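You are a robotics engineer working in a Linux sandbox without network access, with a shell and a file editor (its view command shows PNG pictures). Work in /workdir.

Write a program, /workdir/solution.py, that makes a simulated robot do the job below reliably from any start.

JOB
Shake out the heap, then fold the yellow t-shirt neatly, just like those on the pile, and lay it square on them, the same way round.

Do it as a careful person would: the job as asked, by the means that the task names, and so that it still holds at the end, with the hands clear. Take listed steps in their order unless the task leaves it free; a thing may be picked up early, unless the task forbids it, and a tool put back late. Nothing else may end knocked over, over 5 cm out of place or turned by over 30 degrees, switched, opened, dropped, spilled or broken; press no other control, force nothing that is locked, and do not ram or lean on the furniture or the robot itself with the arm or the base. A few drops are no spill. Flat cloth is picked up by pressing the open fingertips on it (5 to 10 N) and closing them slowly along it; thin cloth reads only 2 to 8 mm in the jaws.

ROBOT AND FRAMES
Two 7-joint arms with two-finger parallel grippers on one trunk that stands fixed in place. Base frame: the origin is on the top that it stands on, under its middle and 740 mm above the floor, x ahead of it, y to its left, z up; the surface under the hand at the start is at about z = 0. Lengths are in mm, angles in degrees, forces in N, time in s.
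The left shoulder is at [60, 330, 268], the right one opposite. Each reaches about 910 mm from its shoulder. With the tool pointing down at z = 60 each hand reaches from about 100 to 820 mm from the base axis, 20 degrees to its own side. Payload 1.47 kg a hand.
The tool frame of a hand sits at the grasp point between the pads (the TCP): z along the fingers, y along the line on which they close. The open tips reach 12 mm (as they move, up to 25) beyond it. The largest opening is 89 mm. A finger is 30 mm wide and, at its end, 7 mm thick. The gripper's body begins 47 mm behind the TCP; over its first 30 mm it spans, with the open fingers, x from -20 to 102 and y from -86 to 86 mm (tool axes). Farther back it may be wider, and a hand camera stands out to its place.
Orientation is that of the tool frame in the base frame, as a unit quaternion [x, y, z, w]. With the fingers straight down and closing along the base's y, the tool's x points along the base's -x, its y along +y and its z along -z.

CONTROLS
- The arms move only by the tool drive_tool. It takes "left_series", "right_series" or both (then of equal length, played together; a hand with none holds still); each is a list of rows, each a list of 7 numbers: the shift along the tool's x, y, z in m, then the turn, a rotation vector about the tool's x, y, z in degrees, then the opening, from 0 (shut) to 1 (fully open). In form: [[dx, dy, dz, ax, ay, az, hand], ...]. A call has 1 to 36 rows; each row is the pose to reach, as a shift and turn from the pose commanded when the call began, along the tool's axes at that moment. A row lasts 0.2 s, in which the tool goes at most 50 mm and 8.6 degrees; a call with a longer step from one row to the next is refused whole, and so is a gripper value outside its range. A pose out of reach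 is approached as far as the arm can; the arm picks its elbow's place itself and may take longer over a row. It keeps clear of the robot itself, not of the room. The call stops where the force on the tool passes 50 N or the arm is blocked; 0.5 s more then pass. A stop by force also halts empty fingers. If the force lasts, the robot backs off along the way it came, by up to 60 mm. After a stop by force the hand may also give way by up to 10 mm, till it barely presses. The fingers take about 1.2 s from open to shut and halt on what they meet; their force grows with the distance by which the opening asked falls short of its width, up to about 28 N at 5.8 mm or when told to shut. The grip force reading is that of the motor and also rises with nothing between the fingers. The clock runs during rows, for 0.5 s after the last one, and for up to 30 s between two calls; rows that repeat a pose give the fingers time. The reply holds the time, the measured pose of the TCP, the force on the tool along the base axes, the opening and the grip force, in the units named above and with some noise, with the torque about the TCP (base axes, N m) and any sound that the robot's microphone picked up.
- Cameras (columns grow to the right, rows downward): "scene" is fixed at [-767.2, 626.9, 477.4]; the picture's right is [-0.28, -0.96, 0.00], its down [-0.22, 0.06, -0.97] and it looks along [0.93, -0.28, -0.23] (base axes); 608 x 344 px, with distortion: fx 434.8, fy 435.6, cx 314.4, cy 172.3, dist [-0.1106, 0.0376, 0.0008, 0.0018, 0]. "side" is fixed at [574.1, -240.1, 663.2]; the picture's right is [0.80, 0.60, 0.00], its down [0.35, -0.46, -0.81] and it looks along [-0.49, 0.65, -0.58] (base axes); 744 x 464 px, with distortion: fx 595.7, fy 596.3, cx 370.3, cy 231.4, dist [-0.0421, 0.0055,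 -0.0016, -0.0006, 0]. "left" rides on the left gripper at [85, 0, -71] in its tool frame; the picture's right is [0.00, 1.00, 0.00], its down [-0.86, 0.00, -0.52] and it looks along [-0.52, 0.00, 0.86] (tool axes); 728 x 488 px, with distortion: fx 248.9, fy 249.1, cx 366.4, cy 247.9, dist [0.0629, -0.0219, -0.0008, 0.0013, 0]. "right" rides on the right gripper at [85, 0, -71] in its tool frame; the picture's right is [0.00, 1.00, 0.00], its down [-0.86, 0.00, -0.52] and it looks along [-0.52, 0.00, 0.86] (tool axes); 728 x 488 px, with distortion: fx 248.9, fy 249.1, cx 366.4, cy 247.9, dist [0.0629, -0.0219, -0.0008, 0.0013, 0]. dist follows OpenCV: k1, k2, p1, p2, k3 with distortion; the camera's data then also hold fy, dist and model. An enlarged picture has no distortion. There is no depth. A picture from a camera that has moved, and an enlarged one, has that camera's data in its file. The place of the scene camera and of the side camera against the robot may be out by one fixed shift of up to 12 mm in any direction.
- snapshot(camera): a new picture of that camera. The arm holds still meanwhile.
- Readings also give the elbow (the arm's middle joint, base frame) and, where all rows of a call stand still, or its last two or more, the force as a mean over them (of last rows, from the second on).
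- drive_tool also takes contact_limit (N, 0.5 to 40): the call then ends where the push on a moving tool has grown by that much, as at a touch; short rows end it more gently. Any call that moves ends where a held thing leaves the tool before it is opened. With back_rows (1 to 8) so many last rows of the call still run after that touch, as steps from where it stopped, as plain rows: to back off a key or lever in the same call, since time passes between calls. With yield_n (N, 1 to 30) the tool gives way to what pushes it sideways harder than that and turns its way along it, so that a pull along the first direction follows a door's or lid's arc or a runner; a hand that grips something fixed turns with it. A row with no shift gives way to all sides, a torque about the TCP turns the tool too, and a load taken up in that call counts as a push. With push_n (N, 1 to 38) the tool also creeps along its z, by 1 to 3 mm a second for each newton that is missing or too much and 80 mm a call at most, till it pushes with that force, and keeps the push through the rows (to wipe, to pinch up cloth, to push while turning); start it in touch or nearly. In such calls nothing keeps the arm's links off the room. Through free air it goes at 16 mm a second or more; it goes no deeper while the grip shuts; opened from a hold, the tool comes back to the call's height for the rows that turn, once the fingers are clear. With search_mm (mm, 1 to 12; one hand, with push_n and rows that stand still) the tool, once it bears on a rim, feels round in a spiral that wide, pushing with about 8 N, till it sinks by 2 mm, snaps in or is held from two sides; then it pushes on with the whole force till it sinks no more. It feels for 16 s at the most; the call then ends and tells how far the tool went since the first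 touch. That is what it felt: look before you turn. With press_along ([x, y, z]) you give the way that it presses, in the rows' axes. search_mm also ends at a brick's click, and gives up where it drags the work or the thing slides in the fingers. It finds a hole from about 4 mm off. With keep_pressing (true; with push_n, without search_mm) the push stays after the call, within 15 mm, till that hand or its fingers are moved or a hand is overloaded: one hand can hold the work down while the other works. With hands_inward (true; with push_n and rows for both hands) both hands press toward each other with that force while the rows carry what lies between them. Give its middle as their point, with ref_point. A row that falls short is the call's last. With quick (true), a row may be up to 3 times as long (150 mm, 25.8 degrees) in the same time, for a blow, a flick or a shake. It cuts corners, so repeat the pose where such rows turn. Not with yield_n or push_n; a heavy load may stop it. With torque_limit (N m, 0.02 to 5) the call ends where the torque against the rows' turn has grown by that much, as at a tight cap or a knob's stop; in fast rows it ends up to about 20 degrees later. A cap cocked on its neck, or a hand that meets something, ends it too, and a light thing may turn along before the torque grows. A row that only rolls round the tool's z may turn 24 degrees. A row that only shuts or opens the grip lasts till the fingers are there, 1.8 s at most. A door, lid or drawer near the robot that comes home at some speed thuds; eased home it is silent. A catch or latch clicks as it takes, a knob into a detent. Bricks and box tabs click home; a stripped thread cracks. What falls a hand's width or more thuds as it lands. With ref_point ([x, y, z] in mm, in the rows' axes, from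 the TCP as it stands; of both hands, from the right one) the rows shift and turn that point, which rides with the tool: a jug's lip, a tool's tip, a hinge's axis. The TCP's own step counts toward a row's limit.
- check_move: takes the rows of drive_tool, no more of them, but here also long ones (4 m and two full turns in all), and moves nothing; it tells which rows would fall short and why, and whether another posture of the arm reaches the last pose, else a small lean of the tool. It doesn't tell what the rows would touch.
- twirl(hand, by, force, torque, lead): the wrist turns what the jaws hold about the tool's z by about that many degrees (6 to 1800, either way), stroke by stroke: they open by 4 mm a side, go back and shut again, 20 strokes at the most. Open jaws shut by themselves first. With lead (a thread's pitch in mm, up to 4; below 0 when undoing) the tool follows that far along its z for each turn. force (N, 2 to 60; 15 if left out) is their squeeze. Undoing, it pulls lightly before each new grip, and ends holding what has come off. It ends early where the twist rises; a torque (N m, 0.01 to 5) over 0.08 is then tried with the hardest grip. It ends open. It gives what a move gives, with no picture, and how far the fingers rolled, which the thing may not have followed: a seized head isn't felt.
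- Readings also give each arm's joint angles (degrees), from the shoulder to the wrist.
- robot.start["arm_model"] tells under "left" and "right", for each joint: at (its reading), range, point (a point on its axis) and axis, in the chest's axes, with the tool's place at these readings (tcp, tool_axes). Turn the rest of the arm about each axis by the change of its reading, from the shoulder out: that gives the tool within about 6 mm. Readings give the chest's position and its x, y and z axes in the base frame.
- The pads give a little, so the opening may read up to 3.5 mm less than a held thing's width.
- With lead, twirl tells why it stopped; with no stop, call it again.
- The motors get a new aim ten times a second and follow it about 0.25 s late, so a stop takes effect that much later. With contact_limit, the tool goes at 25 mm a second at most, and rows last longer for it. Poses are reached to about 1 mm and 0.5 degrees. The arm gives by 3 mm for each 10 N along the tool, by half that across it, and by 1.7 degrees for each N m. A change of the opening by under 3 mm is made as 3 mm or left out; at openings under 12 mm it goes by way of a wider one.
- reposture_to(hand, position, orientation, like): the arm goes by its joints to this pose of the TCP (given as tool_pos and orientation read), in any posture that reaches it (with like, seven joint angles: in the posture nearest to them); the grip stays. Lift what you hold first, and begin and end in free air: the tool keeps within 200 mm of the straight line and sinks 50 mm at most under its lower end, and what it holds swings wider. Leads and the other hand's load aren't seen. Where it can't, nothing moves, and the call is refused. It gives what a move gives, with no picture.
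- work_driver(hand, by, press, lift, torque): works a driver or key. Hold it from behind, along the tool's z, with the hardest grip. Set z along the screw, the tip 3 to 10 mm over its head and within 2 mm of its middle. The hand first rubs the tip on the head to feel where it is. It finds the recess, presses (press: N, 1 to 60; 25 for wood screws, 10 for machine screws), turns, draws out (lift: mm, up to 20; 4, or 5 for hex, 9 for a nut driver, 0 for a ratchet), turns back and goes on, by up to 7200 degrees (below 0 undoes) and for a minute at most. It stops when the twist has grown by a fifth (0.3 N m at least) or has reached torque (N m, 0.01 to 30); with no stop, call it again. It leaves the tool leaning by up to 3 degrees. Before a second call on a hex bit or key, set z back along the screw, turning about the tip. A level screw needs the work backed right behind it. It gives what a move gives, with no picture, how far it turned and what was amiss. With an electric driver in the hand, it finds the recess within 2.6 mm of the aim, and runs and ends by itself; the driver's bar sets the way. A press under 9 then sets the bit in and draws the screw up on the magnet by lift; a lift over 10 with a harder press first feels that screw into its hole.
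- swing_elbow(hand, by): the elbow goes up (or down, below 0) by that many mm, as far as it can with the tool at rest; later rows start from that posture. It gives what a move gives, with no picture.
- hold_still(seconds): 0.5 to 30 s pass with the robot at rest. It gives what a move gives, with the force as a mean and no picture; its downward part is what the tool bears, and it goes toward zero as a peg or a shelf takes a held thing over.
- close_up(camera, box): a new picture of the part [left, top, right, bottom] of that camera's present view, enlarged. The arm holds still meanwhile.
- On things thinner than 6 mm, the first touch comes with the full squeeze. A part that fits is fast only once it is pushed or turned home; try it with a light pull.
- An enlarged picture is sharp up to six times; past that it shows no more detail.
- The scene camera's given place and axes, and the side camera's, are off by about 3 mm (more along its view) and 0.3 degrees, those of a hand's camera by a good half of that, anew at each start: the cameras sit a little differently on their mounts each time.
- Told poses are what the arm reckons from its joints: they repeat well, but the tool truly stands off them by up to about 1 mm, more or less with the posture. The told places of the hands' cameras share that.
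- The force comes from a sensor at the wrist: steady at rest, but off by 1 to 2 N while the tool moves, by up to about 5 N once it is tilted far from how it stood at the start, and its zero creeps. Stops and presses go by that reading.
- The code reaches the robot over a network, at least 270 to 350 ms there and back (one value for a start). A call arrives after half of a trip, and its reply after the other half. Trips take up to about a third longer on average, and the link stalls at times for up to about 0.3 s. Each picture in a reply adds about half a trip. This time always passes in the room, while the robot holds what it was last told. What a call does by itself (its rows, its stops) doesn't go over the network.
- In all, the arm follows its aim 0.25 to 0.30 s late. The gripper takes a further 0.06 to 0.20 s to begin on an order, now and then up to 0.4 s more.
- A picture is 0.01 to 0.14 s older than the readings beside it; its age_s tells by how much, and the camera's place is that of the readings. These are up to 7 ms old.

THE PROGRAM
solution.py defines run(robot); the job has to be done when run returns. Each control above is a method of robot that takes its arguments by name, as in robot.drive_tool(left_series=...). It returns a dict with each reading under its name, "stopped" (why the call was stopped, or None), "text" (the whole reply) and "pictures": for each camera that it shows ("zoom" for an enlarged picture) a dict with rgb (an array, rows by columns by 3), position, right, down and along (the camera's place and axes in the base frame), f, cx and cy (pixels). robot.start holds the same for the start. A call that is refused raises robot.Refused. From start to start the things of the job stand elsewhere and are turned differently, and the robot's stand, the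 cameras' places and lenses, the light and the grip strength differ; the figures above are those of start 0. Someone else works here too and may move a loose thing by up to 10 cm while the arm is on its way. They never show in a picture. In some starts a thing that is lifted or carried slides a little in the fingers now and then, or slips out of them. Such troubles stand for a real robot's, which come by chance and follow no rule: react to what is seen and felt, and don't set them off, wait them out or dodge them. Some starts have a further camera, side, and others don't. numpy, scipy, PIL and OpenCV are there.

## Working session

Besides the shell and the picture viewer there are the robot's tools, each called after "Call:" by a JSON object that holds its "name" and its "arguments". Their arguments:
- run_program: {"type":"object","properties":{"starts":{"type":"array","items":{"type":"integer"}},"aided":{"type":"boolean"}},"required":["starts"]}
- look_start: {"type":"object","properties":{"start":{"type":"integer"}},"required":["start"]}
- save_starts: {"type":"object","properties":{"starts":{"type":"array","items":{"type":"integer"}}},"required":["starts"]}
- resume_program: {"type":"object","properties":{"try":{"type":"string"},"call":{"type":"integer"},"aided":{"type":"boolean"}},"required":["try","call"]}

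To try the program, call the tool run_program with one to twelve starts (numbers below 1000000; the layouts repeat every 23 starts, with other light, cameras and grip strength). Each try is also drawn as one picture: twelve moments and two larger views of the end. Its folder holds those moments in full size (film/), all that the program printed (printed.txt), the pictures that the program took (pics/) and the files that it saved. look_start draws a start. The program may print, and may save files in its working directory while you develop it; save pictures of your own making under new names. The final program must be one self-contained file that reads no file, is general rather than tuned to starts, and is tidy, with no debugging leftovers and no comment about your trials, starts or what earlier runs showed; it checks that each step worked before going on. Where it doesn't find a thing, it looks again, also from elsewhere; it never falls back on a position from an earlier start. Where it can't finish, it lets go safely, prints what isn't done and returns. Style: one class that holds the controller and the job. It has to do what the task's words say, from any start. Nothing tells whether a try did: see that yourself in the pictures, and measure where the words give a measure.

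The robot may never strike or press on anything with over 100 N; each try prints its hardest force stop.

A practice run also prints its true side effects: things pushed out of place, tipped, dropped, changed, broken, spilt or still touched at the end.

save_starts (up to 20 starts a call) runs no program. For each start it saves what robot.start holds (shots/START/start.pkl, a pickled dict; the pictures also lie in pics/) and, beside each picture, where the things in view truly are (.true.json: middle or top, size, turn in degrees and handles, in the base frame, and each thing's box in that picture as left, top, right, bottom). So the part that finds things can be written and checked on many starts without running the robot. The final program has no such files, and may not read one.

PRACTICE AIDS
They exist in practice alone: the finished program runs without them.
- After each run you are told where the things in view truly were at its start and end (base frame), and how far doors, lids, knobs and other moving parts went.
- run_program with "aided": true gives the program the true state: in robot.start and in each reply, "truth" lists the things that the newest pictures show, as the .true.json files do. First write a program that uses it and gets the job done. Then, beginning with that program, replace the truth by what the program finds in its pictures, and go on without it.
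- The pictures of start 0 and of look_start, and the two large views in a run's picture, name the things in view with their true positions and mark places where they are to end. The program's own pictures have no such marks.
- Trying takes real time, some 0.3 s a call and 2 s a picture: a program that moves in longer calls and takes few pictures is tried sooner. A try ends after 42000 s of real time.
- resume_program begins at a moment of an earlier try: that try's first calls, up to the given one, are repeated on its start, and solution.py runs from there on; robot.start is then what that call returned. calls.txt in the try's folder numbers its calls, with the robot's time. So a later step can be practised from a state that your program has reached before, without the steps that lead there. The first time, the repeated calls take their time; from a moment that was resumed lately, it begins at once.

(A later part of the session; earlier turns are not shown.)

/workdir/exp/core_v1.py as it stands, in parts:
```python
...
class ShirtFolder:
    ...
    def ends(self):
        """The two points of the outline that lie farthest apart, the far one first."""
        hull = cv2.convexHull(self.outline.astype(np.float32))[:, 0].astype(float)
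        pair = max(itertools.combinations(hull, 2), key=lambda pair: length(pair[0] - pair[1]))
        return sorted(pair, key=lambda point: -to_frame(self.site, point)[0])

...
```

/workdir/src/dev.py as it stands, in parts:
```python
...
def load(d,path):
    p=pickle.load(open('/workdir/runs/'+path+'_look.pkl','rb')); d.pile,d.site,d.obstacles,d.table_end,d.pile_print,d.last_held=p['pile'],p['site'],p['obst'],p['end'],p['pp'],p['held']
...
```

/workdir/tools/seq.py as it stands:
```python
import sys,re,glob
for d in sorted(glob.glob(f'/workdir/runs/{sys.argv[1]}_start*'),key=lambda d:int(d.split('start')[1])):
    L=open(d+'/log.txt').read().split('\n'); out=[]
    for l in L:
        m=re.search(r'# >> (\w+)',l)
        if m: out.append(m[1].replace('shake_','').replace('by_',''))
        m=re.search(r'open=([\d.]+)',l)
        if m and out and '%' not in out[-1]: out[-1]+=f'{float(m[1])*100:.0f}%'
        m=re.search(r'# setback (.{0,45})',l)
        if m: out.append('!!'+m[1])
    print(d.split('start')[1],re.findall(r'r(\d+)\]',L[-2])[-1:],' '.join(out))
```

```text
truly, at the end (base frame, mm): yellow t-shirt middle [486.0, 237.0, 16.0], its own corners (two of the hem, then the upper outer ends) [[324.0, 134.0, 7.0], [387.0, 89.0, 4.0], [622.0, 244.0, 9.0], [467.0, 280.0, 1.0]], the middle of its top edge [611.0, 363.0, 3.0], 35% lying open; brown carton back top flap middle [386.0, -365.0, 11.0], turned to 0.0 degrees (shut 90.0, open 0.0); brown carton back wall middle [295.0, -365.0, 11.0], turned to 178.0 degrees (shut 90.0, open 0.0); brown carton right top flap middle [382.0, -395.0, 5.0], turned to -0.0 degrees (shut 90.0, open 0.0); brown carton front top flap middle [386.0, -205.0, 2.0], turned to 0.0 degrees (shut 90.0, open 0.0); brown carton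 middle [295.0, -205.0, 2.0], turned -90.0 degrees; brown carton left top flap middle [382.0, -175.0, 8.0], turned to 0.0 degrees (shut 90.0, open 0.0); brown carton left wall middle [295.0, -175.0, 8.0], turned to 2.0 degrees (shut 90.0, open 0.0); brown carton back bottom flap middle [204.0, -365.0, 11.0], turned to 0.0 degrees (shut 90.0, open 0.0); brown carton right bottom flap middle [207.0, -395.0, 5.0], turned to -0.0 degrees (shut 90.0, open 0.0); brown carton front bottom flap middle [204.0, -205.0, 2.0], turned to 0.0 degrees (shut 90.0, open 0.0); brown carton left bottom flap middle [207.0, -175.0, 8.0], turned to 0.0 degrees (shut 90.0, open 0.0); address label middle [495.0, -10.0, 75.0], turned -90.0 degrees; label feeder middle [521.0, -10.0, 38.0], turned -90.0 degrees
truly, parts that move: brown carton left top flap turns from 90 (shut) to 0 (open) degrees: 0 at the start, 0 to 0 on the way, 0 at the end; brown carton front top flap turns from 90 (shut) to 0 (open) degrees: 0 at the start, 0 to 0 on the way, 0 at the end; brown carton left wall turns from 90 (shut) to 0 (open) degrees: 2 at the start, 2 to 2 on the way, 2 at the end; brown carton left bottom flap turns from 90 (shut) to 0 (open) degrees: 0 at the start, 0 to 0 on the way, 0 at the end; brown carton front bottom flap turns from 90 (shut) to 0 (open) degrees: 0 at the start, 0 to 0 on the way, 0 at the end; brown carton back top flap turns from 90 (shut) to 0 (open) degrees: 0 at the start, 0 to 0 on the way, 0 at the end; brown carton back wall turns from 90 (shut) to 0 (open) degrees: 178 at the start, 178 to 178 on the way, 178 at the end; brown carton right top flap turns from 90 (shut) to 0 (open) degrees: -0 at the start, -0 to -0 on the way, -0 at the end
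Setback: the shirt is not folded like those on the pile.
Setback: the fingers closed on nothing.
KeyError: 'cap'

start 78: the program ran to its end; ended at 929 s after 349 calls; force stops 0; side effects: none; picture: runs/046_start78/film.png
truly, at the start (base frame, mm): yellow t-shirt middle [260.0, 129.0, 28.0], its own corners (two of the hem, then the upper outer ends) [[203.0, 163.0, 2.0], [208.0, 71.0, 2.0], [231.0, 37.0, 1.0], [238.0, 220.0, 1.0]], the middle of its top edge [351.0, 83.0, 2.0], 20% lying open; address label middle [495.0, -110.0, 75.0], turned -90.0 degrees; label feeder middle [521.0, -110.0, 38.0], turned -90.0 degrees; folded yellow t-shirt middle [325.0, 374.0, 31.0], turned -83.0 degrees; folded yellow t-shirt middle [332.0, 378.0, 10.0], turned -83.0 degrees; brown carton left top flap middle [382.0, -275.0, 8.0], turned to 0.0 degrees (shut 90.0, open 0.0); brown carton left wall middle [295.0, -275.0, 8.0], turned to 2.0 degrees (shut 90.0, open 0.0); brown carton front top flap middle [386.0, -305.0, 2.0], turned to 0.0 degrees (shut 90.0, open 0.0)
truly, at the end (base frame, mm): yellow t-shirt middle [321.0, 374.0, 53.0], its own corners (two of the hem, then the upper outer ends) [[420.0, 433.0, 46.0], [431.0, 327.0, 51.0], [356.0, 324.0, 51.0], [295.0, 397.0, 57.0]], the middle of its top edge [425.0, 380.0, 48.0], 28% lying open; brown carton left top flap middle [382.0, -275.0, 8.0], turned to 0.0 degrees (shut 90.0, open 0.0); brown carton left wall middle [295.0, -275.0, 8.0], turned to 2.0 degrees (shut 90.0, open 0.0); brown carton front top flap middle [386.0, -305.0, 2.0], turned to 0.0 degrees (shut 90.0, open 0.0); brown carton middle [295.0, -305.0, 2.0], turned -90.0 degrees; address label middle [495.0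, -110.0, 75.0], turned -90.0 degrees; brown carton left bottom flap middle [207.0, -275.0, 8.0], turned to 0.0 degrees (shut 90.0, open 0.0); brown carton front bottom flap middle [204.0, -305.0, 2.0], turned to 0.0 degrees (shut 90.0, open 0.0); brown carton back top flap middle [386.0, -465.0, 11.0], turned to 0.0 degrees (shut 90.0, open 0.0); brown carton back wall middle [295.0, -465.0, 11.0], turned to 178.0 degrees (shut 90.0, open 0.0); folded yellow t-shirt middle [331.0, 377.0, 31.0], turned -85.0 degrees; brown carton back bottom flap middle [203.0, -465.0, 11.0], turned to 0.0 degrees (shut 90.0, open 0.0); label feeder middle [521.0, -110.0, 38.0], turned -90.0 degrees; folded yellow t-shirt middle [337.0, 379.0, 10.0], turned -84.0 degrees
truly, parts that move: brown carton left top flap turns from 90 (shut) to 0 (open) degrees: 0 at the start, 0 to 0 on the way, 0 at the end; brown carton left wall turns from 90 (shut) to 0 (open) degrees: 2 at the start, 2 to 2 on the way, 2 at the end; brown carton front top flap turns from 90 (shut) to 0 (open) degrees: 0 at the start, 0 to 0 on the way, 0 at the end; brown carton left bottom flap turns from 90 (shut) to 0 (open) degrees: 0 at the start, 0 to 0 on the way, 0 at the end; brown carton front bottom flap turns from 90 (shut) to 0 (open) degrees: 0 at the start, 0 to 0 on the way, 0 at the end; brown carton back top flap turns from 90 (shut) to 0 (open) degrees: 0 at the start, 0 to 0 on the way, 0 at the end; brown carton back wall turns from 90 (shut) to 0 (open) degrees: 178 at the start, 178 to 178 on the way, 178 at the end; brown carton back bottom flap turns from 90 (shut) to 0 (open) degrees: 0 at the start, 0 to 0 on the way, 0 at the end
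Setback: stopped in row 13 (left hand): the arm was blocked (forearm on something outside); the commanded pose is now the measured one.
The shirt lies folded on the pile.

start 79: the program ran to its end; ended at 1114 s after 431 calls; force stops 0; side effects: none; picture: runs/046_start79/film.png
truly, at the start (base frame, mm): yellow t-shirt middle [305.0, 305.0, 28.0], its own corners (two of the hem, then the upper outer ends) [[241.0, 320.0, 2.0], [274.0, 234.0, 2.0], [306.0, 208.0, 1.0], [257.0, 385.0, 1.0]], the middle of its top edge [406.0, 288.0, 2.0], 20% lying open; address label middle [495.0, 90.0, 75.0], turned -90.0 degrees; label feeder middle [521.0, 90.0, 38.0], turned -90.0 degrees; brown carton left top flap middle [382.0, -75.0, 8.0], turned to 0.0 degrees (shut 90.0, open 0.0); brown carton left wall middle [295.0, -75.0, 8.0], turned to 2.0 degrees (shut 90.0, open 0.0); brown carton front top flap middle [386.0, -105.0, 2.0], turned to 0.0 degrees (shut 90.0, open 0.0); brown carton middle [295.0, -105.0, 2.0], turned -90.0 degrees; brown carton left bottom flap middle [208.0, -75.0, 8.0], turned to 0.0 degrees (shut 90.0, open 0.0); folded yellow t-shirt middle [177.0, 584.0, 31.0], turned -96.0 degrees; brown carton front bottom flap middle [204.0, -105.0, 2.0], turned to 0.0 degrees (shut 90.0, open 0.0); folded yellow t-shirt middle [181.0, 578.0, 10.0], turned -96.0 degrees; brown carton back top flap middle [386.0, -265.0, 11.0], turned to 0.0 degrees (shut 90.0, open 0.0); brown carton back wall middle [295.0, -265.0, 11.0], turned to 178.0 degrees (shut 90.0, open 0.0)
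truly, at the end (base frame, mm): yellow t-shirt middle [163.0, 586.0, 54.0], its own corners (two of the hem, then the upper outer ends) [[224.0, 625.0, 54.0], [227.0, 549.0, 50.0], [183.0, 543.0, 54.0], [204.0, 605.0, 51.0]], the middle of its top edge [280.0, 575.0, 43.0], 27% lying open; brown carton back top flap middle [386.0, -265.0, 11.0], turned to 0.0 degrees (shut 90.0, open 0.0); brown carton back wall middle [295.0, -265.0, 11.0], turned to 178.0 degrees (shut 90.0, open 0.0); brown carton back bottom flap middle [204.0, -265.0, 11.0], turned to 0.0 degrees (shut 90.0, open 0.0); folded yellow t-shirt middle [181.0, 579.0, 31.0], turned -97.0 degrees; brown carton front top flap middle [386.0, -105.0, 2.0], turned to 0.0 degrees (shut 90.0, open 0.0); brown carton middle [295.0, -105.0, 2.0], turned -90.0 degrees; brown carton left top flap middle [382.0, -75.0, 8.0], turned to 0.0 degrees (shut 90.0, open 0.0); brown carton left wall middle [295.0, -75.0, 8.0], turned to 2.0 degrees (shut 90.0, open 0.0); folded yellow t-shirt middle [187.0, 565.0, 10.0], turned -98.0 degrees; brown carton front bottom flap middle [204.0, -105.0, 2.0], turned to 0.0 degrees (shut 90.0, open 0.0); brown carton left bottom flap middle [208.0, -75.0, 8.0], turned to 0.0 degrees (shut 90.0, open 0.0)
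truly, parts that move: brown carton left top flap turns from 90 (shut) to 0 (open) degrees: 0 at the start, 0 to 0 on the way, 0 at the end; brown carton left wall turns from 90 (shut) to 0 (open) degrees: 2 at the start, 2 to 2 on the way, 2 at the end; brown carton front top flap turns from 90 (shut) to 0 (open) degrees: 0 at the start, 0 to 0 on the way, 0 at the end; brown carton left bottom flap turns from 90 (shut) to 0 (open) degrees: 0 at the start, 0 to 0 on the way, 0 at the end; brown carton front bottom flap turns from 90 (shut) to 0 (open) degrees: 0 at the start, 0 to 0 on the way, 0 at the end; brown carton back top flap turns from 90 (shut) to 0 (open) degrees: 0 at the start, 0 to 0 on the way, 0 at the end; brown carton back wall turns from 90 (shut) to 0 (open) degrees: 178 at the start, 178 to 178 on the way, 178 at the end; brown carton back bottom flap turns from 90 (shut) to 0 (open) degrees: 0 at the start, 0 to 0 on the way, 0 at the end
Setback: the right hand fell short.
The shirt lies folded on the pile.

start 81: the program ran to its end; ended at 582 s after 226 calls; force stops 0; side effects: none; picture: runs/046_start81/film.png
truly, at the start (base frame, mm): yellow t-shirt middle [233.0, 98.0, 28.0], its own corners (two of the hem, then the upper outer ends) [[170.0, 114.0, 2.0], [200.0, 28.0, 2.0], [232.0, 1.0, 1.0], [187.0, 179.0, 1.0]], the middle of its top edge [333.0, 80.0, 2.0], 20% lying open; address label middle [495.0, -110.0, 75.0], turned -90.0 degrees; label feeder middle [521.0, -110.0, 38.0], turned -90.0 degrees; folded yellow t-shirt middle [371.0, 363.0, 31.0], turned -82.0 degrees; folded yellow t-shirt middle [377.0, 368.0, 10.0], turned -82.0 degrees; brown carton left top flap middle [382.0, -275.0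, 8.0], turned to 0.0 degrees (shut 90.0, open 0.0)
truly, at the end (base frame, mm): yellow t-shirt middle [361.0, 363.0, 53.0], its own corners (two of the hem, then the upper outer ends) [[425.0, 447.0, 52.0], [433.0, 287.0, 51.0], [397.0, 327.0, 54.0], [388.0, 437.0, 68.0]], the middle of its top edge [478.0, 372.0, 43.0], 29% lying open; brown carton left top flap middle [382.0, -275.0, 8.0], turned to 0.0 degrees (shut 90.0, open 0.0); brown carton left wall middle [295.0, -275.0, 8.0], turned to 2.0 degrees (shut 90.0, open 0.0); brown carton front top flap middle [386.0, -305.0, 2.0], turned to 0.0 degrees (shut 90.0, open 0.0); brown carton middle [295.0, -305.0, 2.0], turned -90.0 degrees; address label middle [495.0, -110.0, 75.0], turned -90.0 degrees; brown carton left bottom flap middle [208.0, -275.0, 8.0], turned to 0.0 degrees (shut 90.0, open 0.0); brown carton front bottom flap middle [204.0, -305.0, 2.0], turned to 0.0 degrees (shut 90.0, open 0.0); brown carton back top flap middle [386.0, -465.0, 11.0], turned to 0.0 degrees (shut 90.0, open 0.0); brown carton back wall middle [295.0, -465.0, 11.0], turned to 178.0 degrees (shut 90.0, open 0.0); folded yellow t-shirt middle [379.0, 365.0, 31.0], turned -83.0 degrees; brown carton right top flap middle [382.0, -495.0, 5.0], turned to -0.0 degrees (shut 90.0, open 0.0); brown carton right wall middle [295.0, -495.0, 5.0], turned to 2.0 degrees (shut 90.0, open 0.0); brown carton back bottom flap middle [204.0, -465.0, 11.0], turned to 0.0 degrees (shut 90.0, open 0.0); label feeder middle [521.0, -110.0, 38.0], turned -90.0 degrees; folded yellow t-shirt middle [386.0, 369.0, 10.0], turned -83.0 degrees
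truly, parts that move: brown carton left top flap turns from 90 (shut) to 0 (open) degrees: 0 at the start, 0 to 0 on the way, 0 at the end; brown carton left wall turns from 90 (shut) to 0 (open) degrees: 2 at the start, 2 to 2 on the way, 2 at the end; brown carton front top flap turns from 90 (shut) to 0 (open) degrees: 0 at the start, 0 to 0 on the way, 0 at the end; brown carton left bottom flap turns from 90 (shut) to 0 (open) degrees: 0 at the start, 0 to 0 on the way, 0 at the end; brown carton front bottom flap turns from 90 (shut) to 0 (open) degrees: 0 at the start, 0 to 0 on the way, 0 at the end; brown carton back top flap turns from 90 (shut) to 0 (open) degrees: 0 at the start, 0 to 0 on the way, 0 at the end; brown carton back wall turns from 90 (shut) to 0 (open) degrees: 178 at the start, 178 to 178 on the way, 178 at the end; brown carton right top flap turns from 90 (shut) to 0 (open) degrees: -0 at the start, -0 to -0 on the way, -0 at the end
The shirt lies folded on the pile.

start 83: the program ran to its end; ended at 753 s after 295 calls; force stops 0; side effects: cs shirt is still touched; picture: runs/046_start83/film.png
truly, at the start (base frame, mm): yellow t-shirt middle [220.0, 157.0, 28.0], its own corners (two of the hem, then the upper outer ends) [[159.0, 181.0, 2.0], [178.0, 92.0, 2.0], [206.0, 61.0, 1.0], [184.0, 243.0, 1.0]], the middle of its top edge [317.0, 126.0, 2.0], 20% lying open; brown carton back top flap middle [386.0, -415.0, 11.0], turned to 0.0 degrees (shut 90.0, open 0.0); brown carton front top flap middle [386.0, -255.0, 2.0], turned to 0.0 degrees (shut 90.0, open 0.0); brown carton left top flap middle [382.0, -225.0, 8.0], turned to 0.0 degrees (shut 90.0, open 0.0); address label middle [495.0,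 -60.0, 75.0], turned -90.0 degrees; label feeder middle [521.0, -60.0, 38.0], turned -90.0 degrees; folded yellow t-shirt middle [251.0, 435.0, 31.0], turned -96.0 degrees; brown carton back wall middle [295.0, -415.0, 11.0], turned to 178.0 degrees (shut 90.0, open 0.0); brown carton middle [295.0, -255.0, 2.0], turned -90.0 degrees; brown carton left wall middle [295.0, -225.0, 8.0], turned to 2.0 degrees (shut 90.0, open 0.0); folded yellow t-shirt middle [255.0, 429.0, 10.0], turned -96.0 degrees; brown carton back bottom flap middle [204.0, -415.0, 11.0], turned to 0.0 degrees (shut 90.0, open 0.0); brown carton left bottom flap middle [208.0, -225.0, 8.0], turned to 0.0 degrees (shut 90.0, open 0.0); brown carton front bottom flap middle [204.0, -255.0, 2.0], turned to 0.0 degrees (shut 90.0, open 0.0)
truly, at the end (base frame, mm): yellow t-shirt middle [240.0, 437.0, 53.0], its own corners (two of the hem, then the upper outer ends) [[326.0, 477.0, 50.0], [302.0, 378.0, 51.0], [287.0, 438.0, 46.0], [262.0, 488.0, 55.0]], the middle of its top edge [357.0, 432.0, 43.0], 27% lying open; brown carton left top flap middle [382.0, -225.0, 8.0], turned to 0.0 degrees (shut 90.0, open 0.0); brown carton front top flap middle [386.0, -255.0, 2.0], turned to 0.0 degrees (shut 90.0, open 0.0); brown carton left wall middle [295.0, -225.0, 8.0], turned to 2.0 degrees (shut 90.0, open 0.0); brown carton middle [295.0, -255.0, 2.0], turned -90.0 degrees; brown carton back top flap middle [386.0, -415.0, 11.0], turned to 0.0 degrees (shut 90.0, open 0.0); brown carton back wall middle [295.0, -415.0, 11.0], turned to 178.0 degrees (shut 90.0, open 0.0); brown carton left bottom flap middle [208.0, -225.0, 8.0], turned to 0.0 degrees (shut 90.0, open 0.0); brown carton front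 bottom flap middle [204.0, -255.0, 2.0], turned to 0.0 degrees (shut 90.0, open 0.0); brown carton back bottom flap middle [204.0, -415.0, 11.0], turned to 0.0 degrees (shut 90.0, open 0.0); folded yellow t-shirt middle [257.0, 435.0, 31.0], turned -95.0 degrees; address label middle [495.0, -60.0, 75.0], turned -90.0 degrees; folded yellow t-shirt middle [261.0, 429.0, 10.0], turned -95.0 degrees; label feeder middle [521.0, -60.0, 38.0], turned -90.0 degrees
truly, parts that move: brown carton back top flap turns from 90 (shut) to 0 (open) degrees: 0 at the start, 0 to 0 on the way, 0 at the end; brown carton front top flap turns from 90 (shut) to 0 (open) degrees: 0 at the start, 0 to 0 on the way, 0 at the end; brown carton left top flap turns from 90 (shut) to 0 (open) degrees: 0 at the start, 0 to 0 on the way, 0 at the end; brown carton back wall turns from 90 (shut) to 0 (open) degrees: 178 at the start, 178 to 178 on the way, 178 at the end; brown carton left wall turns from 90 (shut) to 0 (open) degrees: 2 at the start, 2 to 2 on the way, 2 at the end; brown carton back bottom flap turns from 90 (shut) to 0 (open) degrees: 0 at the start, 0 to 0 on the way, 0 at the end; brown carton left bottom flap turns from 90 (shut) to 0 (open) degrees: 0 at the start, 0 to 0 on the way, 0 at the end; brown carton front bottom flap turns from 90 (shut) to 0 (open) degrees: 0 at the start, 0 to 0 on the way, 0 at the end
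Setback: a side did not fold in straight.
The shirt lies folded on the pile.

start 88: the program ran to its end; ended at 707 s after 276 calls; force stops 0; side effects: none; picture: runs/046_start88/film.png
truly, at the start (base frame, mm): yellow t-shirt middle [341.0, 138.0, 28.0], its own corners (two of the hem, then the upper outer ends) [[282.0, 166.0, 2.0], [295.0, 75.0, 2.0], [321.0, 43.0, 1.0], [311.0, 226.0, 1.0]], the middle of its top edge [436.0, 100.0, 2.0], 20% lying open; folded yellow t-shirt middle [367.0, 390.0, 31.0], turned -88.0 degrees; address label middle [495.0, -110.0, 75.0], turned -90.0 degrees; folded yellow t-shirt middle [374.0, 391.0, 10.0], turned -88.0 degrees; label feeder middle [521.0, -110.0, 38.0], turned -90.0 degrees
truly, at the end (base frame, mm): yellow t-shirt middle [357.0, 389.0, 53.0], its own corners (two of the hem, then the upper outer ends) [[436.0, 413.0, 51.0], [407.0, 321.0, 58.0], [392.0, 373.0, 47.0], [393.0, 469.0, 55.0]], the middle of its top edge [469.0, 401.0, 43.0], 27% lying open; brown carton left top flap middle [382.0, -275.0, 8.0], turned to 0.0 degrees (shut 90.0, open 0.0); brown carton left wall middle [295.0, -275.0, 8.0], turned to 2.0 degrees (shut 90.0, open 0.0); brown carton front top flap middle [386.0, -305.0, 2.0], turned to 0.0 degrees (shut 90.0, open 0.0); brown carton middle [295.0, -305.0, 2.0], turned -90.0 degrees; address label middle [495.0, -110.0, 75.0], turned -90.0 degrees; brown carton left bottom flap middle [208.0, -275.0, 8.0], turned to 0.0 degrees (shut 90.0, open 0.0); brown carton front bottom flap middle [204.0, -305.0, 2.0], turned to 0.0 degrees (shut 90.0, open 0.0); brown carton back top flap middle [386.0, -465.0, 11.0], turned to 0.0 degrees (shut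 90.0, open 0.0); brown carton back wall middle [295.0, -465.0, 11.0], turned to 178.0 degrees (shut 90.0, open 0.0); folded yellow t-shirt middle [372.0, 388.0, 31.0], turned -88.0 degrees; brown carton back bottom flap middle [204.0, -465.0, 11.0], turned to 0.0 degrees (shut 90.0, open 0.0); label feeder middle [521.0, -110.0, 38.0], turned -90.0 degrees; folded yellow t-shirt middle [379.0, 389.0, 10.0], turned -88.0 degrees
truly, parts that move: brown carton left top flap turns from 90 (shut) to 0 (open) degrees: 0 at the start, 0 to 0 on the way, 0 at the end; brown carton left wall turns from 90 (shut) to 0 (open) degrees: 2 at the start, 2 to 2 on the way, 2 at the end; brown carton front top flap turns from 90 (shut) to 0 (open) degrees: 0 at the start, 0 to 0 on the way, 0 at the end; brown carton left bottom flap turns from 90 (shut) to 0 (open) degrees: 0 at the start, 0 to 0 on the way, 0 at the end; brown carton front bottom flap turns from 90 (shut) to 0 (open) degrees: 0 at the start, 0 to 0 on the way, 0 at the end; brown carton back top flap turns from 90 (shut) to 0 (open) degrees: 0 at the start, 0 to 0 on the way, 0 at the end; brown carton back wall turns from 90 (shut) to 0 (open) degrees: 178 at the start, 178 to 178 on the way, 178 at the end; brown carton back bottom flap turns from 90 (shut) to 0 (open) degrees: 0 at the start, 0 to 0 on the way, 0 at the end
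Setback: the fingers closed on nothing.
Setback: the cloth slipped from the right hand.
The shirt lies folded on the pile.
```

```bash
cd /workdir; python3 tools/seq.py 046; grep -h "# package\|# placed\|# setback\|# strip\|# truepile" runs/046_start*/log.txt | head -0; for s in 69 71 72 73 74 75 76 78 79 81 83 88; do echo == $s; grep "# package\|# placed\|# setback" runs/046_start$s/log.txt | cut -c1-200; tail -1 runs/046_start$s/log.txt; done
```

```text
69 ['9089'] heap30% corner30% pair50% hem60% hem60% turn_over70% hem !!the fingers closed on nothing  set_down30% corner30% pair40% corner30% corner30% corner40% pair40% pair70% pair60% hem80% pair80% fold_side70% fold_side50% pat fold_in_half30% !!the shirt is not folded like those on the pil set_down30% corner30% pair50% hem80% turn_over80% hem80% pair80% hem !!no room for the right arm  set_down40%
71 ['7440'] heap30% corner40% pair50% hem90% turn_over80% hem90% fold_side70% fold_side50% pat fold_in_half20% !!the shirt is not folded like those on the pil set_down20% corner20% pair40% pair50% hem70% pair60% hem80% turn_over80% pair80% hem90% fold_side70% fold_side50% pat fold_in_half30% stack pat30%
72 ['8830'] heap20% corner30% pair50% hem50% pair80% hem80% turn_over70% pair80% hem80% fold_side !!stopped in row 14 (left hand): the arm was bl set_down40% pair50% pair60% corner30% pair70% pair50% pair50% hem90% turn_over80% hem80% fold_side60% fold_side50% pat fold_in_half30% !!the shirt is not folded like those on the pil set_down30% corner30% corner30% corner30% corner30% pair40% corner40% pair50% hem90%
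73 ['4285'] heap30% corner40% pair40% pair60% pair50% hem90% fold_side70% fold_side50% pat fold_in_half30% stack pat30%
74 ['9017'] heap20% corner30% pair50% corner40% hem70% hem70% pair60% hem70% pair70% pair40% hem50% corner30% corner30% corner30% corner40% corner30% corner30% corner30% corner30% pair50% pair50% pair30% corner30% pair50% corner40% corner30% pair60% corner30% pair50%
75 ['8887'] heap30% corner30% pair60% hem80% pair70% hem80% pair70% hem80% pair80% hem90% fold_side70% fold_side50% pat fold_in_half20% stack !!the left hand fell short  set_down take_back20% corner20% pair40% corner40% pair40% pair60% hem90% turn_over80% pair90% hem90% fold_side70% fold_side50% pat fold_in_half30% stack !!the left hand fell short  set_down take_back20%
76 ['9077'] heap30% corner40% pair50% hem60% pair70% pair50% hem90% turn_over80% pair80% hem80% fold_side70% fold_side50% pat fold_in_half30% !!the shirt is not folded like those on the pil set_down30% corner30% pair40% pair60% hem !!the fingers closed on nothing  set_down30% corner30% pair40% hem50% corner20% pair40% pair40% hem50% pair40% corner30%
78 ['6899'] heap30% corner40% pair50% pair50% pair50% hem80% turn_over80% hem80% fold_side !!stopped in row 13 (left hand): the arm was bl set_down40% pair50% hem60% pair80% hem90% turn_over80% hem80% fold_side70% fold_side50% pat fold_in_half30% stack pat30%
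79 ['8021'] heap30% corner40% pair50% pair50% hem90% turn_over80% pair80% hem90% fold_side70% fold_side50% pat fold_in_half30% stack !!the right hand fell short  set_down take_back heap20% corner30% pair70% pair70% pair60% pair50% pair50% hem90% fold_side70% fold_side50% pat fold_in_half30% stack pat30%
81 ['4725'] heap30% corner40% pair50% pair70% pair60% hem90% turn_over80% hem80% fold_side70% fold_side50% pat fold_in_half30% stack pat30%
83 ['5747'] heap30% corner40% pair40% pair70% pair80% hem80% fold_side60% fold_side60% !!a side did not fold in straight  set_down60% pair60% hem80% pair80% hem90% fold_side70% fold_side50% pat fold_in_half30% stack pat30%
88 ['6027'] heap30% corner30% pair50% pair70% hem80% turn_over !!the fingers closed on nothing  set_down40% pair40% pair !!the cloth slipped from the right hand  set_down40% pair50% hem90% fold_side70% fold_side50% pat fold_in_half30% stack pat30%
== 69
[123 317s r2790] # setback the fingers closed on nothing 
[342 918s r7061] # package frame=[397,303,19] size=[215,211] mark=[9,2,-2] length=0.4 width=1.5 jut=0.7 fill=0.4 middle=0.1 turn=0.2
[344 918s r7063] # setback the shirt is not folded like those on the pile 
[458 1236s r8856] # setback no room for the right arm 
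[472 1265s r9089] end
== 71
[161 416s r3273] # package frame=[420,208,20] size=[196,184] mark=[-18,12,-3] length=1.2 width=0.2 jut=0.3 fill=0.5 middle=0.7 turn=0.3
[163 416s r3275] # setback the shirt is not folded like those on the pile 
[374 982s r6950] # package frame=[432,206,17] size=[219,189] mark=[-19,-2,-3] length=0.1 width=0.5 jut=0.2 fill=0.5 middle=0.1 turn=0.3
[403 1052s r7439] # placed jut=[2,5,0,6] shift=[-2,4] turn=0.1
[404 1052s r7440] end
== 72
[163 430s r3492] # setback stopped in row 14 (left hand): the arm was blocked (forearm on something outside); the commanded pose is now the measured one 
[379 988s r7000] # package frame=[412,119,5] size=[223,180] mark=[-23,8,-29] length=0.0 width=0.0 jut=0.2 fill=0.5 middle=0.4 turn=2.6
[381 988s r7002] # setback the shirt is not folded like those on the pile 
[505 1310s r8830] end
== 73
[163 430s r3559] # package frame=[452,296,6] size=[231,187] mark=[-12,-7,1] length=0.5 width=0.3 jut=0.3 fill=0.5 middle=0.4 turn=0.1
[193 502s r4284] # placed jut=[2,5,3,2] shift=[0,-3] turn=1.5
[194 502s r4285] end
== 74
[445 1201s r9017] end
== 75
[228 622s r4661] # package frame=[439,321,8] size=[225,182] mark=[-12,-3,-1] length=0.3 width=0.2 jut=0.4 fill=1.0 middle=0.2 turn=0.1
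[240 650s r4891] # setback the left hand fell short 
[457 1221s r8402] # package frame=[429,298,11] size=[228,177] mark=[-12,-5,-5] length=0.4 width=0.1 jut=0.3 fill=0.3 middle=0.3 turn=0.4
[468 1245s r8545] # setback the left hand fell short 
[482 1275s r8887] end
== 76
[237 607s r4814] # package frame=[451,183,19] size=[217,189] mark=[-18,2,-6] length=0.3 width=0.4 jut=1.0 fill=0.4 middle=0.1 turn=0.6
[239 607s r4816] # setback the shirt is not folded like those on the pile 
[308 781s r6128] # setback the fingers closed on nothing 
[466 1208s r9077] end
== 78
[148 404s r3355] # setback stopped in row 13 (left hand): the arm was blocked (forearm on something outside); the commanded pose is now the measured one 
[318 858s r6242] # package frame=[403,92,13] size=[204,189] mark=[-28,3,-4] length=0.9 width=0.5 jut=0.2 fill=0.2 middle=0.2 turn=0.3
[348 928s r6899] # placed jut=[1,20,-10,10] shift=[3,2] turn=2.8
[349 928s r6899] end
== 79
[197 504s r3787] # package frame=[452,297,17] size=[228,180] mark=[-10,1,-6] length=0.2 width=0.1 jut=0.3 fill=0.4 middle=0.1 turn=0.5
[212 541s r4296] # setback the right hand fell short 
[401 1041s r7495] # package frame=[442,303,7] size=[234,178] mark=[-10,-8,0] length=0.5 width=0.2 jut=0.1 fill=0.5 middle=0.4 turn=0.0
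[430 1113s r8020] # placed jut=[12,-3,-1,13] shift=[3,-9] turn=6.2
[431 1113s r8021] end
== 81
[195 512s r4050] # package frame=[371,101,13] size=[230,180] mark=[-17,-3,-2] length=0.4 width=0.0 jut=0.4 fill=0.5 middle=0.2 turn=0.1
[225 581s r4725] # placed jut=[4,11,-2,6] shift=[4,-4] turn=1.0
[226 581s r4725] end
== 83
[135 346s r2894] # setback a side did not fold in straight 
[264 679s r5064] # package frame=[416,151,16] size=[226,177] mark=[-13,-7,-1] length=0.2 width=0.1 jut=0.2 fill=0.3 middle=0.4 turn=0.1
[294 751s r5741] # placed jut=[5,0,1,0] shift=[1,2] turn=5.0
[295 751s r5747] end
== 88
[105 273s r2730] # setback the fingers closed on nothing 
[145 381s r3633] # setback the cloth slipped from the right hand 
[245 635s r5446] # package frame=[434,115,12] size=[226,170] mark=[-15,1,-4] length=0.1 width=0.5 jut=0.4 fill=0.3 middle=0.1 turn=0.4
[275 706s r6026] # placed jut=[3,-7,1,3] shift=[0,-1] turn=3.4
[276 706s r6027] end
```

```bash
cd /workdir && ls runs/046_start83 runs/046_start83/film; tail -12 runs/046_start83/log.txt | cut -c1-220; cat tools/story.py
```

```text
runs/046_start83:
calls.txt
f01.jpg
f02.jpg
film
film.png
log.txt
pics
printed.txt
solution.py
v01_pile.jpg
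v02_look.jpg
v02_look.pkl
v03_look.jpg
v03_look.pkl
v04_look.jpg
v04_look.pkl
v05_look.jpg
v05_look.pkl
v06_look.jpg
v06_look.pkl
v07_look.jpg
v07_look.pkl
v08_look.jpg
v08_look.pkl
v09_look.jpg
v09_look.pkl
v10_look.jpg
v10_look.pkl
v11_look.jpg
v11_look.pkl
v12_look.jpg
v12_look.pkl
v13_look.jpg
v13_look.pkl
v14_look.jpg
v14_look.pkl
v15_look.jpg
v15_look.pkl
v16_look.jpg
v16_look.pkl
v17_look.jpg
v17_look.pkl
v18_look.jpg
v18_look.pkl
v19_end.jpg

runs/046_start83/film:
00_0s.png
01_23s.png
02_62s.png
03_87s.png
04_131s.png
05_171s.png
06_243s.png
07_304s.png
08_423s.png
09_524s.png
10_680s.png
11_753s.png
[287 728s r5459]   l[291,379,54]t5 F4 w29.9 r[350,-299,300]t0 F1 w88.8 [-10,-27,-2,170,-2,42,-14] [6,-37,0,134,0,83,6] drive contact_limit stopped in row 1 (left hand): the force on the tool changed by as much as was ask
[288 729s r5483]   l[291,379,53]t5 F6 w29.9 r[350,-299,300]t0 F1 w88.8 [-10,-27,-2,170,-2,42,-14] [6,-37,0,134,0,83,6] drive push_n 
[288 729s r5483] # floor z=13.8
[289 738s r5594]   l[254,436,88]t10 F1 w29.9 r[350,-299,300]t0 F1 w88.8 [-16,-33,-9,166,-11,57,-21] [6,-37,0,134,0,83,6] drive  
[290 745s r5679]   l[168,498,93]t20 F1 w29.9 r[350,-299,300]t0 F1 w88.8 [-27,-34,-15,165,-23,66,-31] [6,-37,0,134,0,83,6] drive  
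[291 747s r5700]   l[284,498,162]t10 F0 w29.9 r[350,-299,300]t0 F1 w88.8 [-19,-28,-12,149,-12,68,-29] [6,-37,0,134,0,83,6] drive  
[292 750s r5722]   l[324,426,191]t0 F1 w88.8 r[350,-299,300]t0 F1 w88.8 [-15,-38,-4,152,-3,66,-22] [6,-37,0,134,0,83,6] drive  
[293 751s r5737]   l[248,415,381]t12 F1 w88.8 r[350,-299,300]t0 F1 w88.8 [-30,-60,-1,134,5,95,-30] [6,-37,0,134,0,83,6] repos  
[294 751s r5741] # placed jut=[5,0,1,0] shift=[1,2] turn=5.0
[294 751s r5741] # truth own=[[326,477,50],[302,378,51],[287,438,46],[262,488,55]] neck=[357,432,43] open=0.3 top=70.0
[294 751s r5741] # truepile c=[257,435,31] yaw=-5.0
[295 751s r5747] end
import sys,re,cv2,numpy as np
# story.py run s1,s2 width cols [first last]: every look with the action that followed
run=sys.argv[1]; w=int(sys.argv[3]); cols=int(sys.argv[4]); a,b=(int(sys.argv[5]),int(sys.argv[6])) if len(sys.argv)>5 else (0,99); rows=[]
for s in sys.argv[2].split(','):
    d=f'/workdir/runs/{run}_start{s}/'; items=[]
    for l in open(d+'log.txt'):
        m=re.search(r'# look (v\d+_look)',l)
        if m: items.append([m[1],'','',''])
        m=re.search(r'# >> (\w+)',l)
        if m and items and not items[-1][1]: items[-1][1]=m[1].replace('shake_','').replace('by_','')
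        m=re.search(r'hem odds odds=(\S+)',l)
        if m: items[-1][2]='o'+m[1]
        m=re.search(r'# flat .*crease=\S+ (.*)',l)
        if m:
            k,v=max((x.split('=') for x in m[1].split()),key=lambda x:float(x[1])); items[-1][3]=f'{k}{v}' if float(v)<3 else ''
    ims=[]
    for t,act,odds,flaw in items[a:b]:
        if act in('pat','stack') and len(sys.argv)<8: continue
        im=cv2.resize(cv2.imread(d+t+'.jpg')[10:610,70:670],(w,w),interpolation=cv2.INTER_AREA); im=cv2.convertScaleAbs(im,alpha=1.15)
        cv2.putText(im,f'{s}/{t[1:3]} {act} {odds}',(2,w-18),0,0.45,(0,0,200),1); cv2.putText(im,flaw,(2,w-4),0,0.45,(0,0,200),1); ims.append(im)
    while len(ims)%cols: ims.append(ims[0]*0)
    rows+=[np.hstack(ims[i:i+cols]) for i in range(0,len(ims),cols)]
cv2.imwrite('/workdir/viz/a.jpg',np.vstack(rows),[1,92])
```

View /workdir/runs/046_start83/film.png

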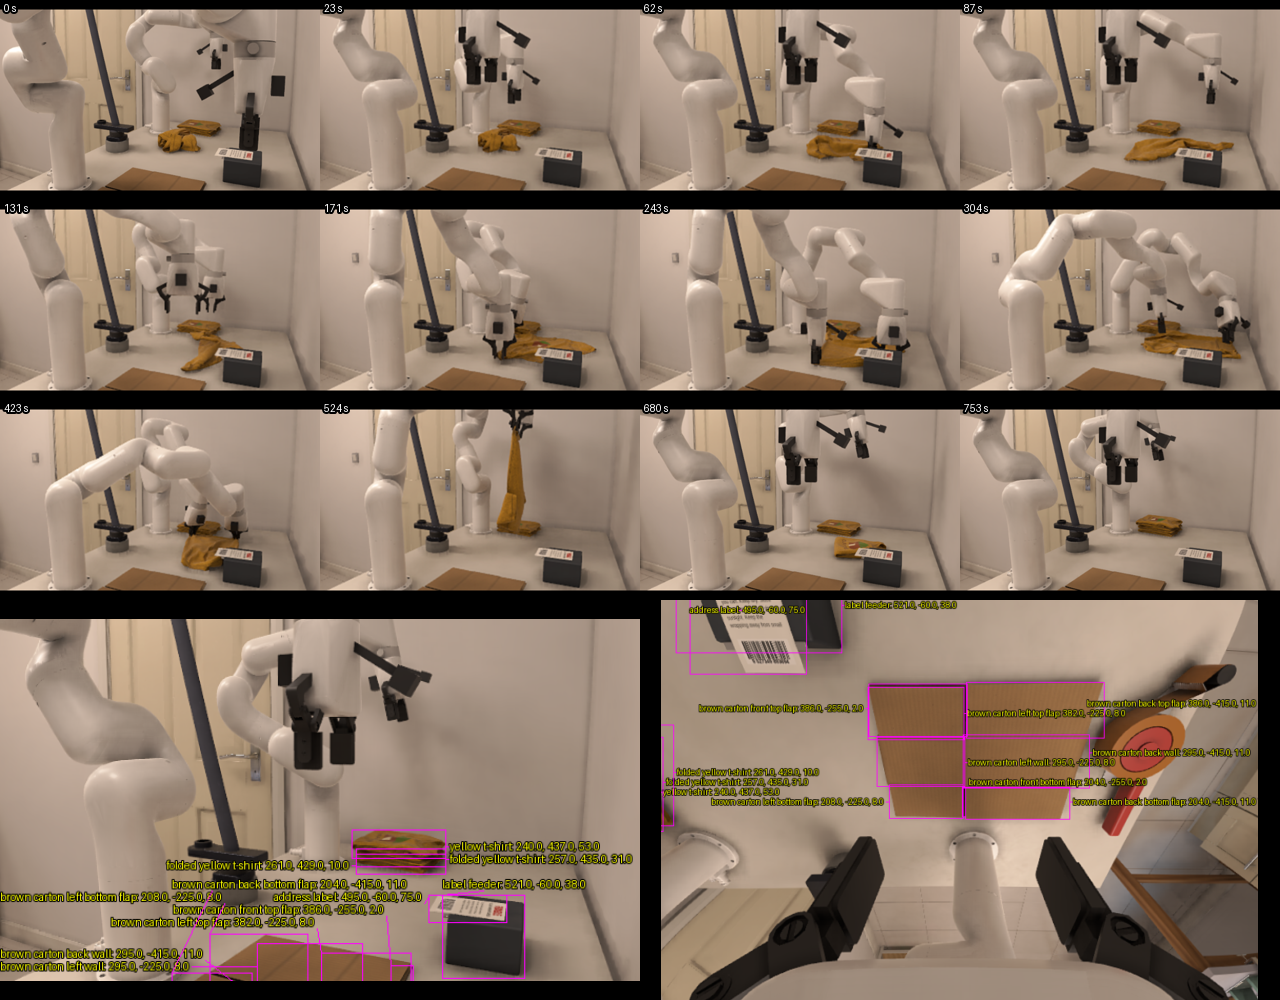

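```bash
cd /workdir && ls runs/046_start83/pics | tail -5; cat > tools/ends.py <<'E'
import sys,glob,cv2,numpy as np,re
# ends.py RUN s1,s2: last package look, side view, end top view, side view
run=sys.argv[1]; rows=[]
for s in sys.argv[2].split(','):
    d=f'/workdir/runs/{run}_start{s}/'; e=sorted(glob.glob(d+'v*_end.jpg'))
    if not e: continue
    log=open(d+'log.txt').read(); c=re.findall(r'truepile c=\[(\d+),(\d+)',log) or re.findall(r'pile=\(\[(\d+),(\d+)',log); x,y=map(int,c[-1]); ye=int(re.search(r'end=\[\d+,(\d+)',log)[1])+70
    im=cv2.imread(e[-1]); r,cc=729-x,(ye-50)-y; im=cv2.copyMakeBorder(im,200,200,200,200,0)[r+200-150:r+200+150,cc+200-130:cc+200+130]
    im=cv2.resize(im,(338,390)); cv2.putText(im,s,(3,16),0,0.6,(0,0,255),2)
    f=[cv2.imread(x) for x in sorted(glob.glob(d+'f[0-9]*.jpg'))[-1:]]
    rows.append(np.vstack([im,cv2.resize(f[0],(338,225))]))
while len(rows)%4: rows.append(rows[0]*0)
cv2.imwrite('/workdir/viz/a.jpg',np.vstack([np.hstack(rows[i:i+4]) for i in range(0,len(rows),4)]),[1,92])
E
python3 tools/ends.py 046 71,73,78,79,81,83,88; python3 - <<'E'
import json,glob
f=sorted(glob.glob('/workdir/runs/046_start83/pics/*true.json'))
print(f[-2:])
if f: print(json.dumps(json.load(open(f[-1])))[:1500])
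E
```

```text
316_zoom.png
343_zoom.json
343_zoom.png
344_zoom.json
344_zoom.png
[]
```

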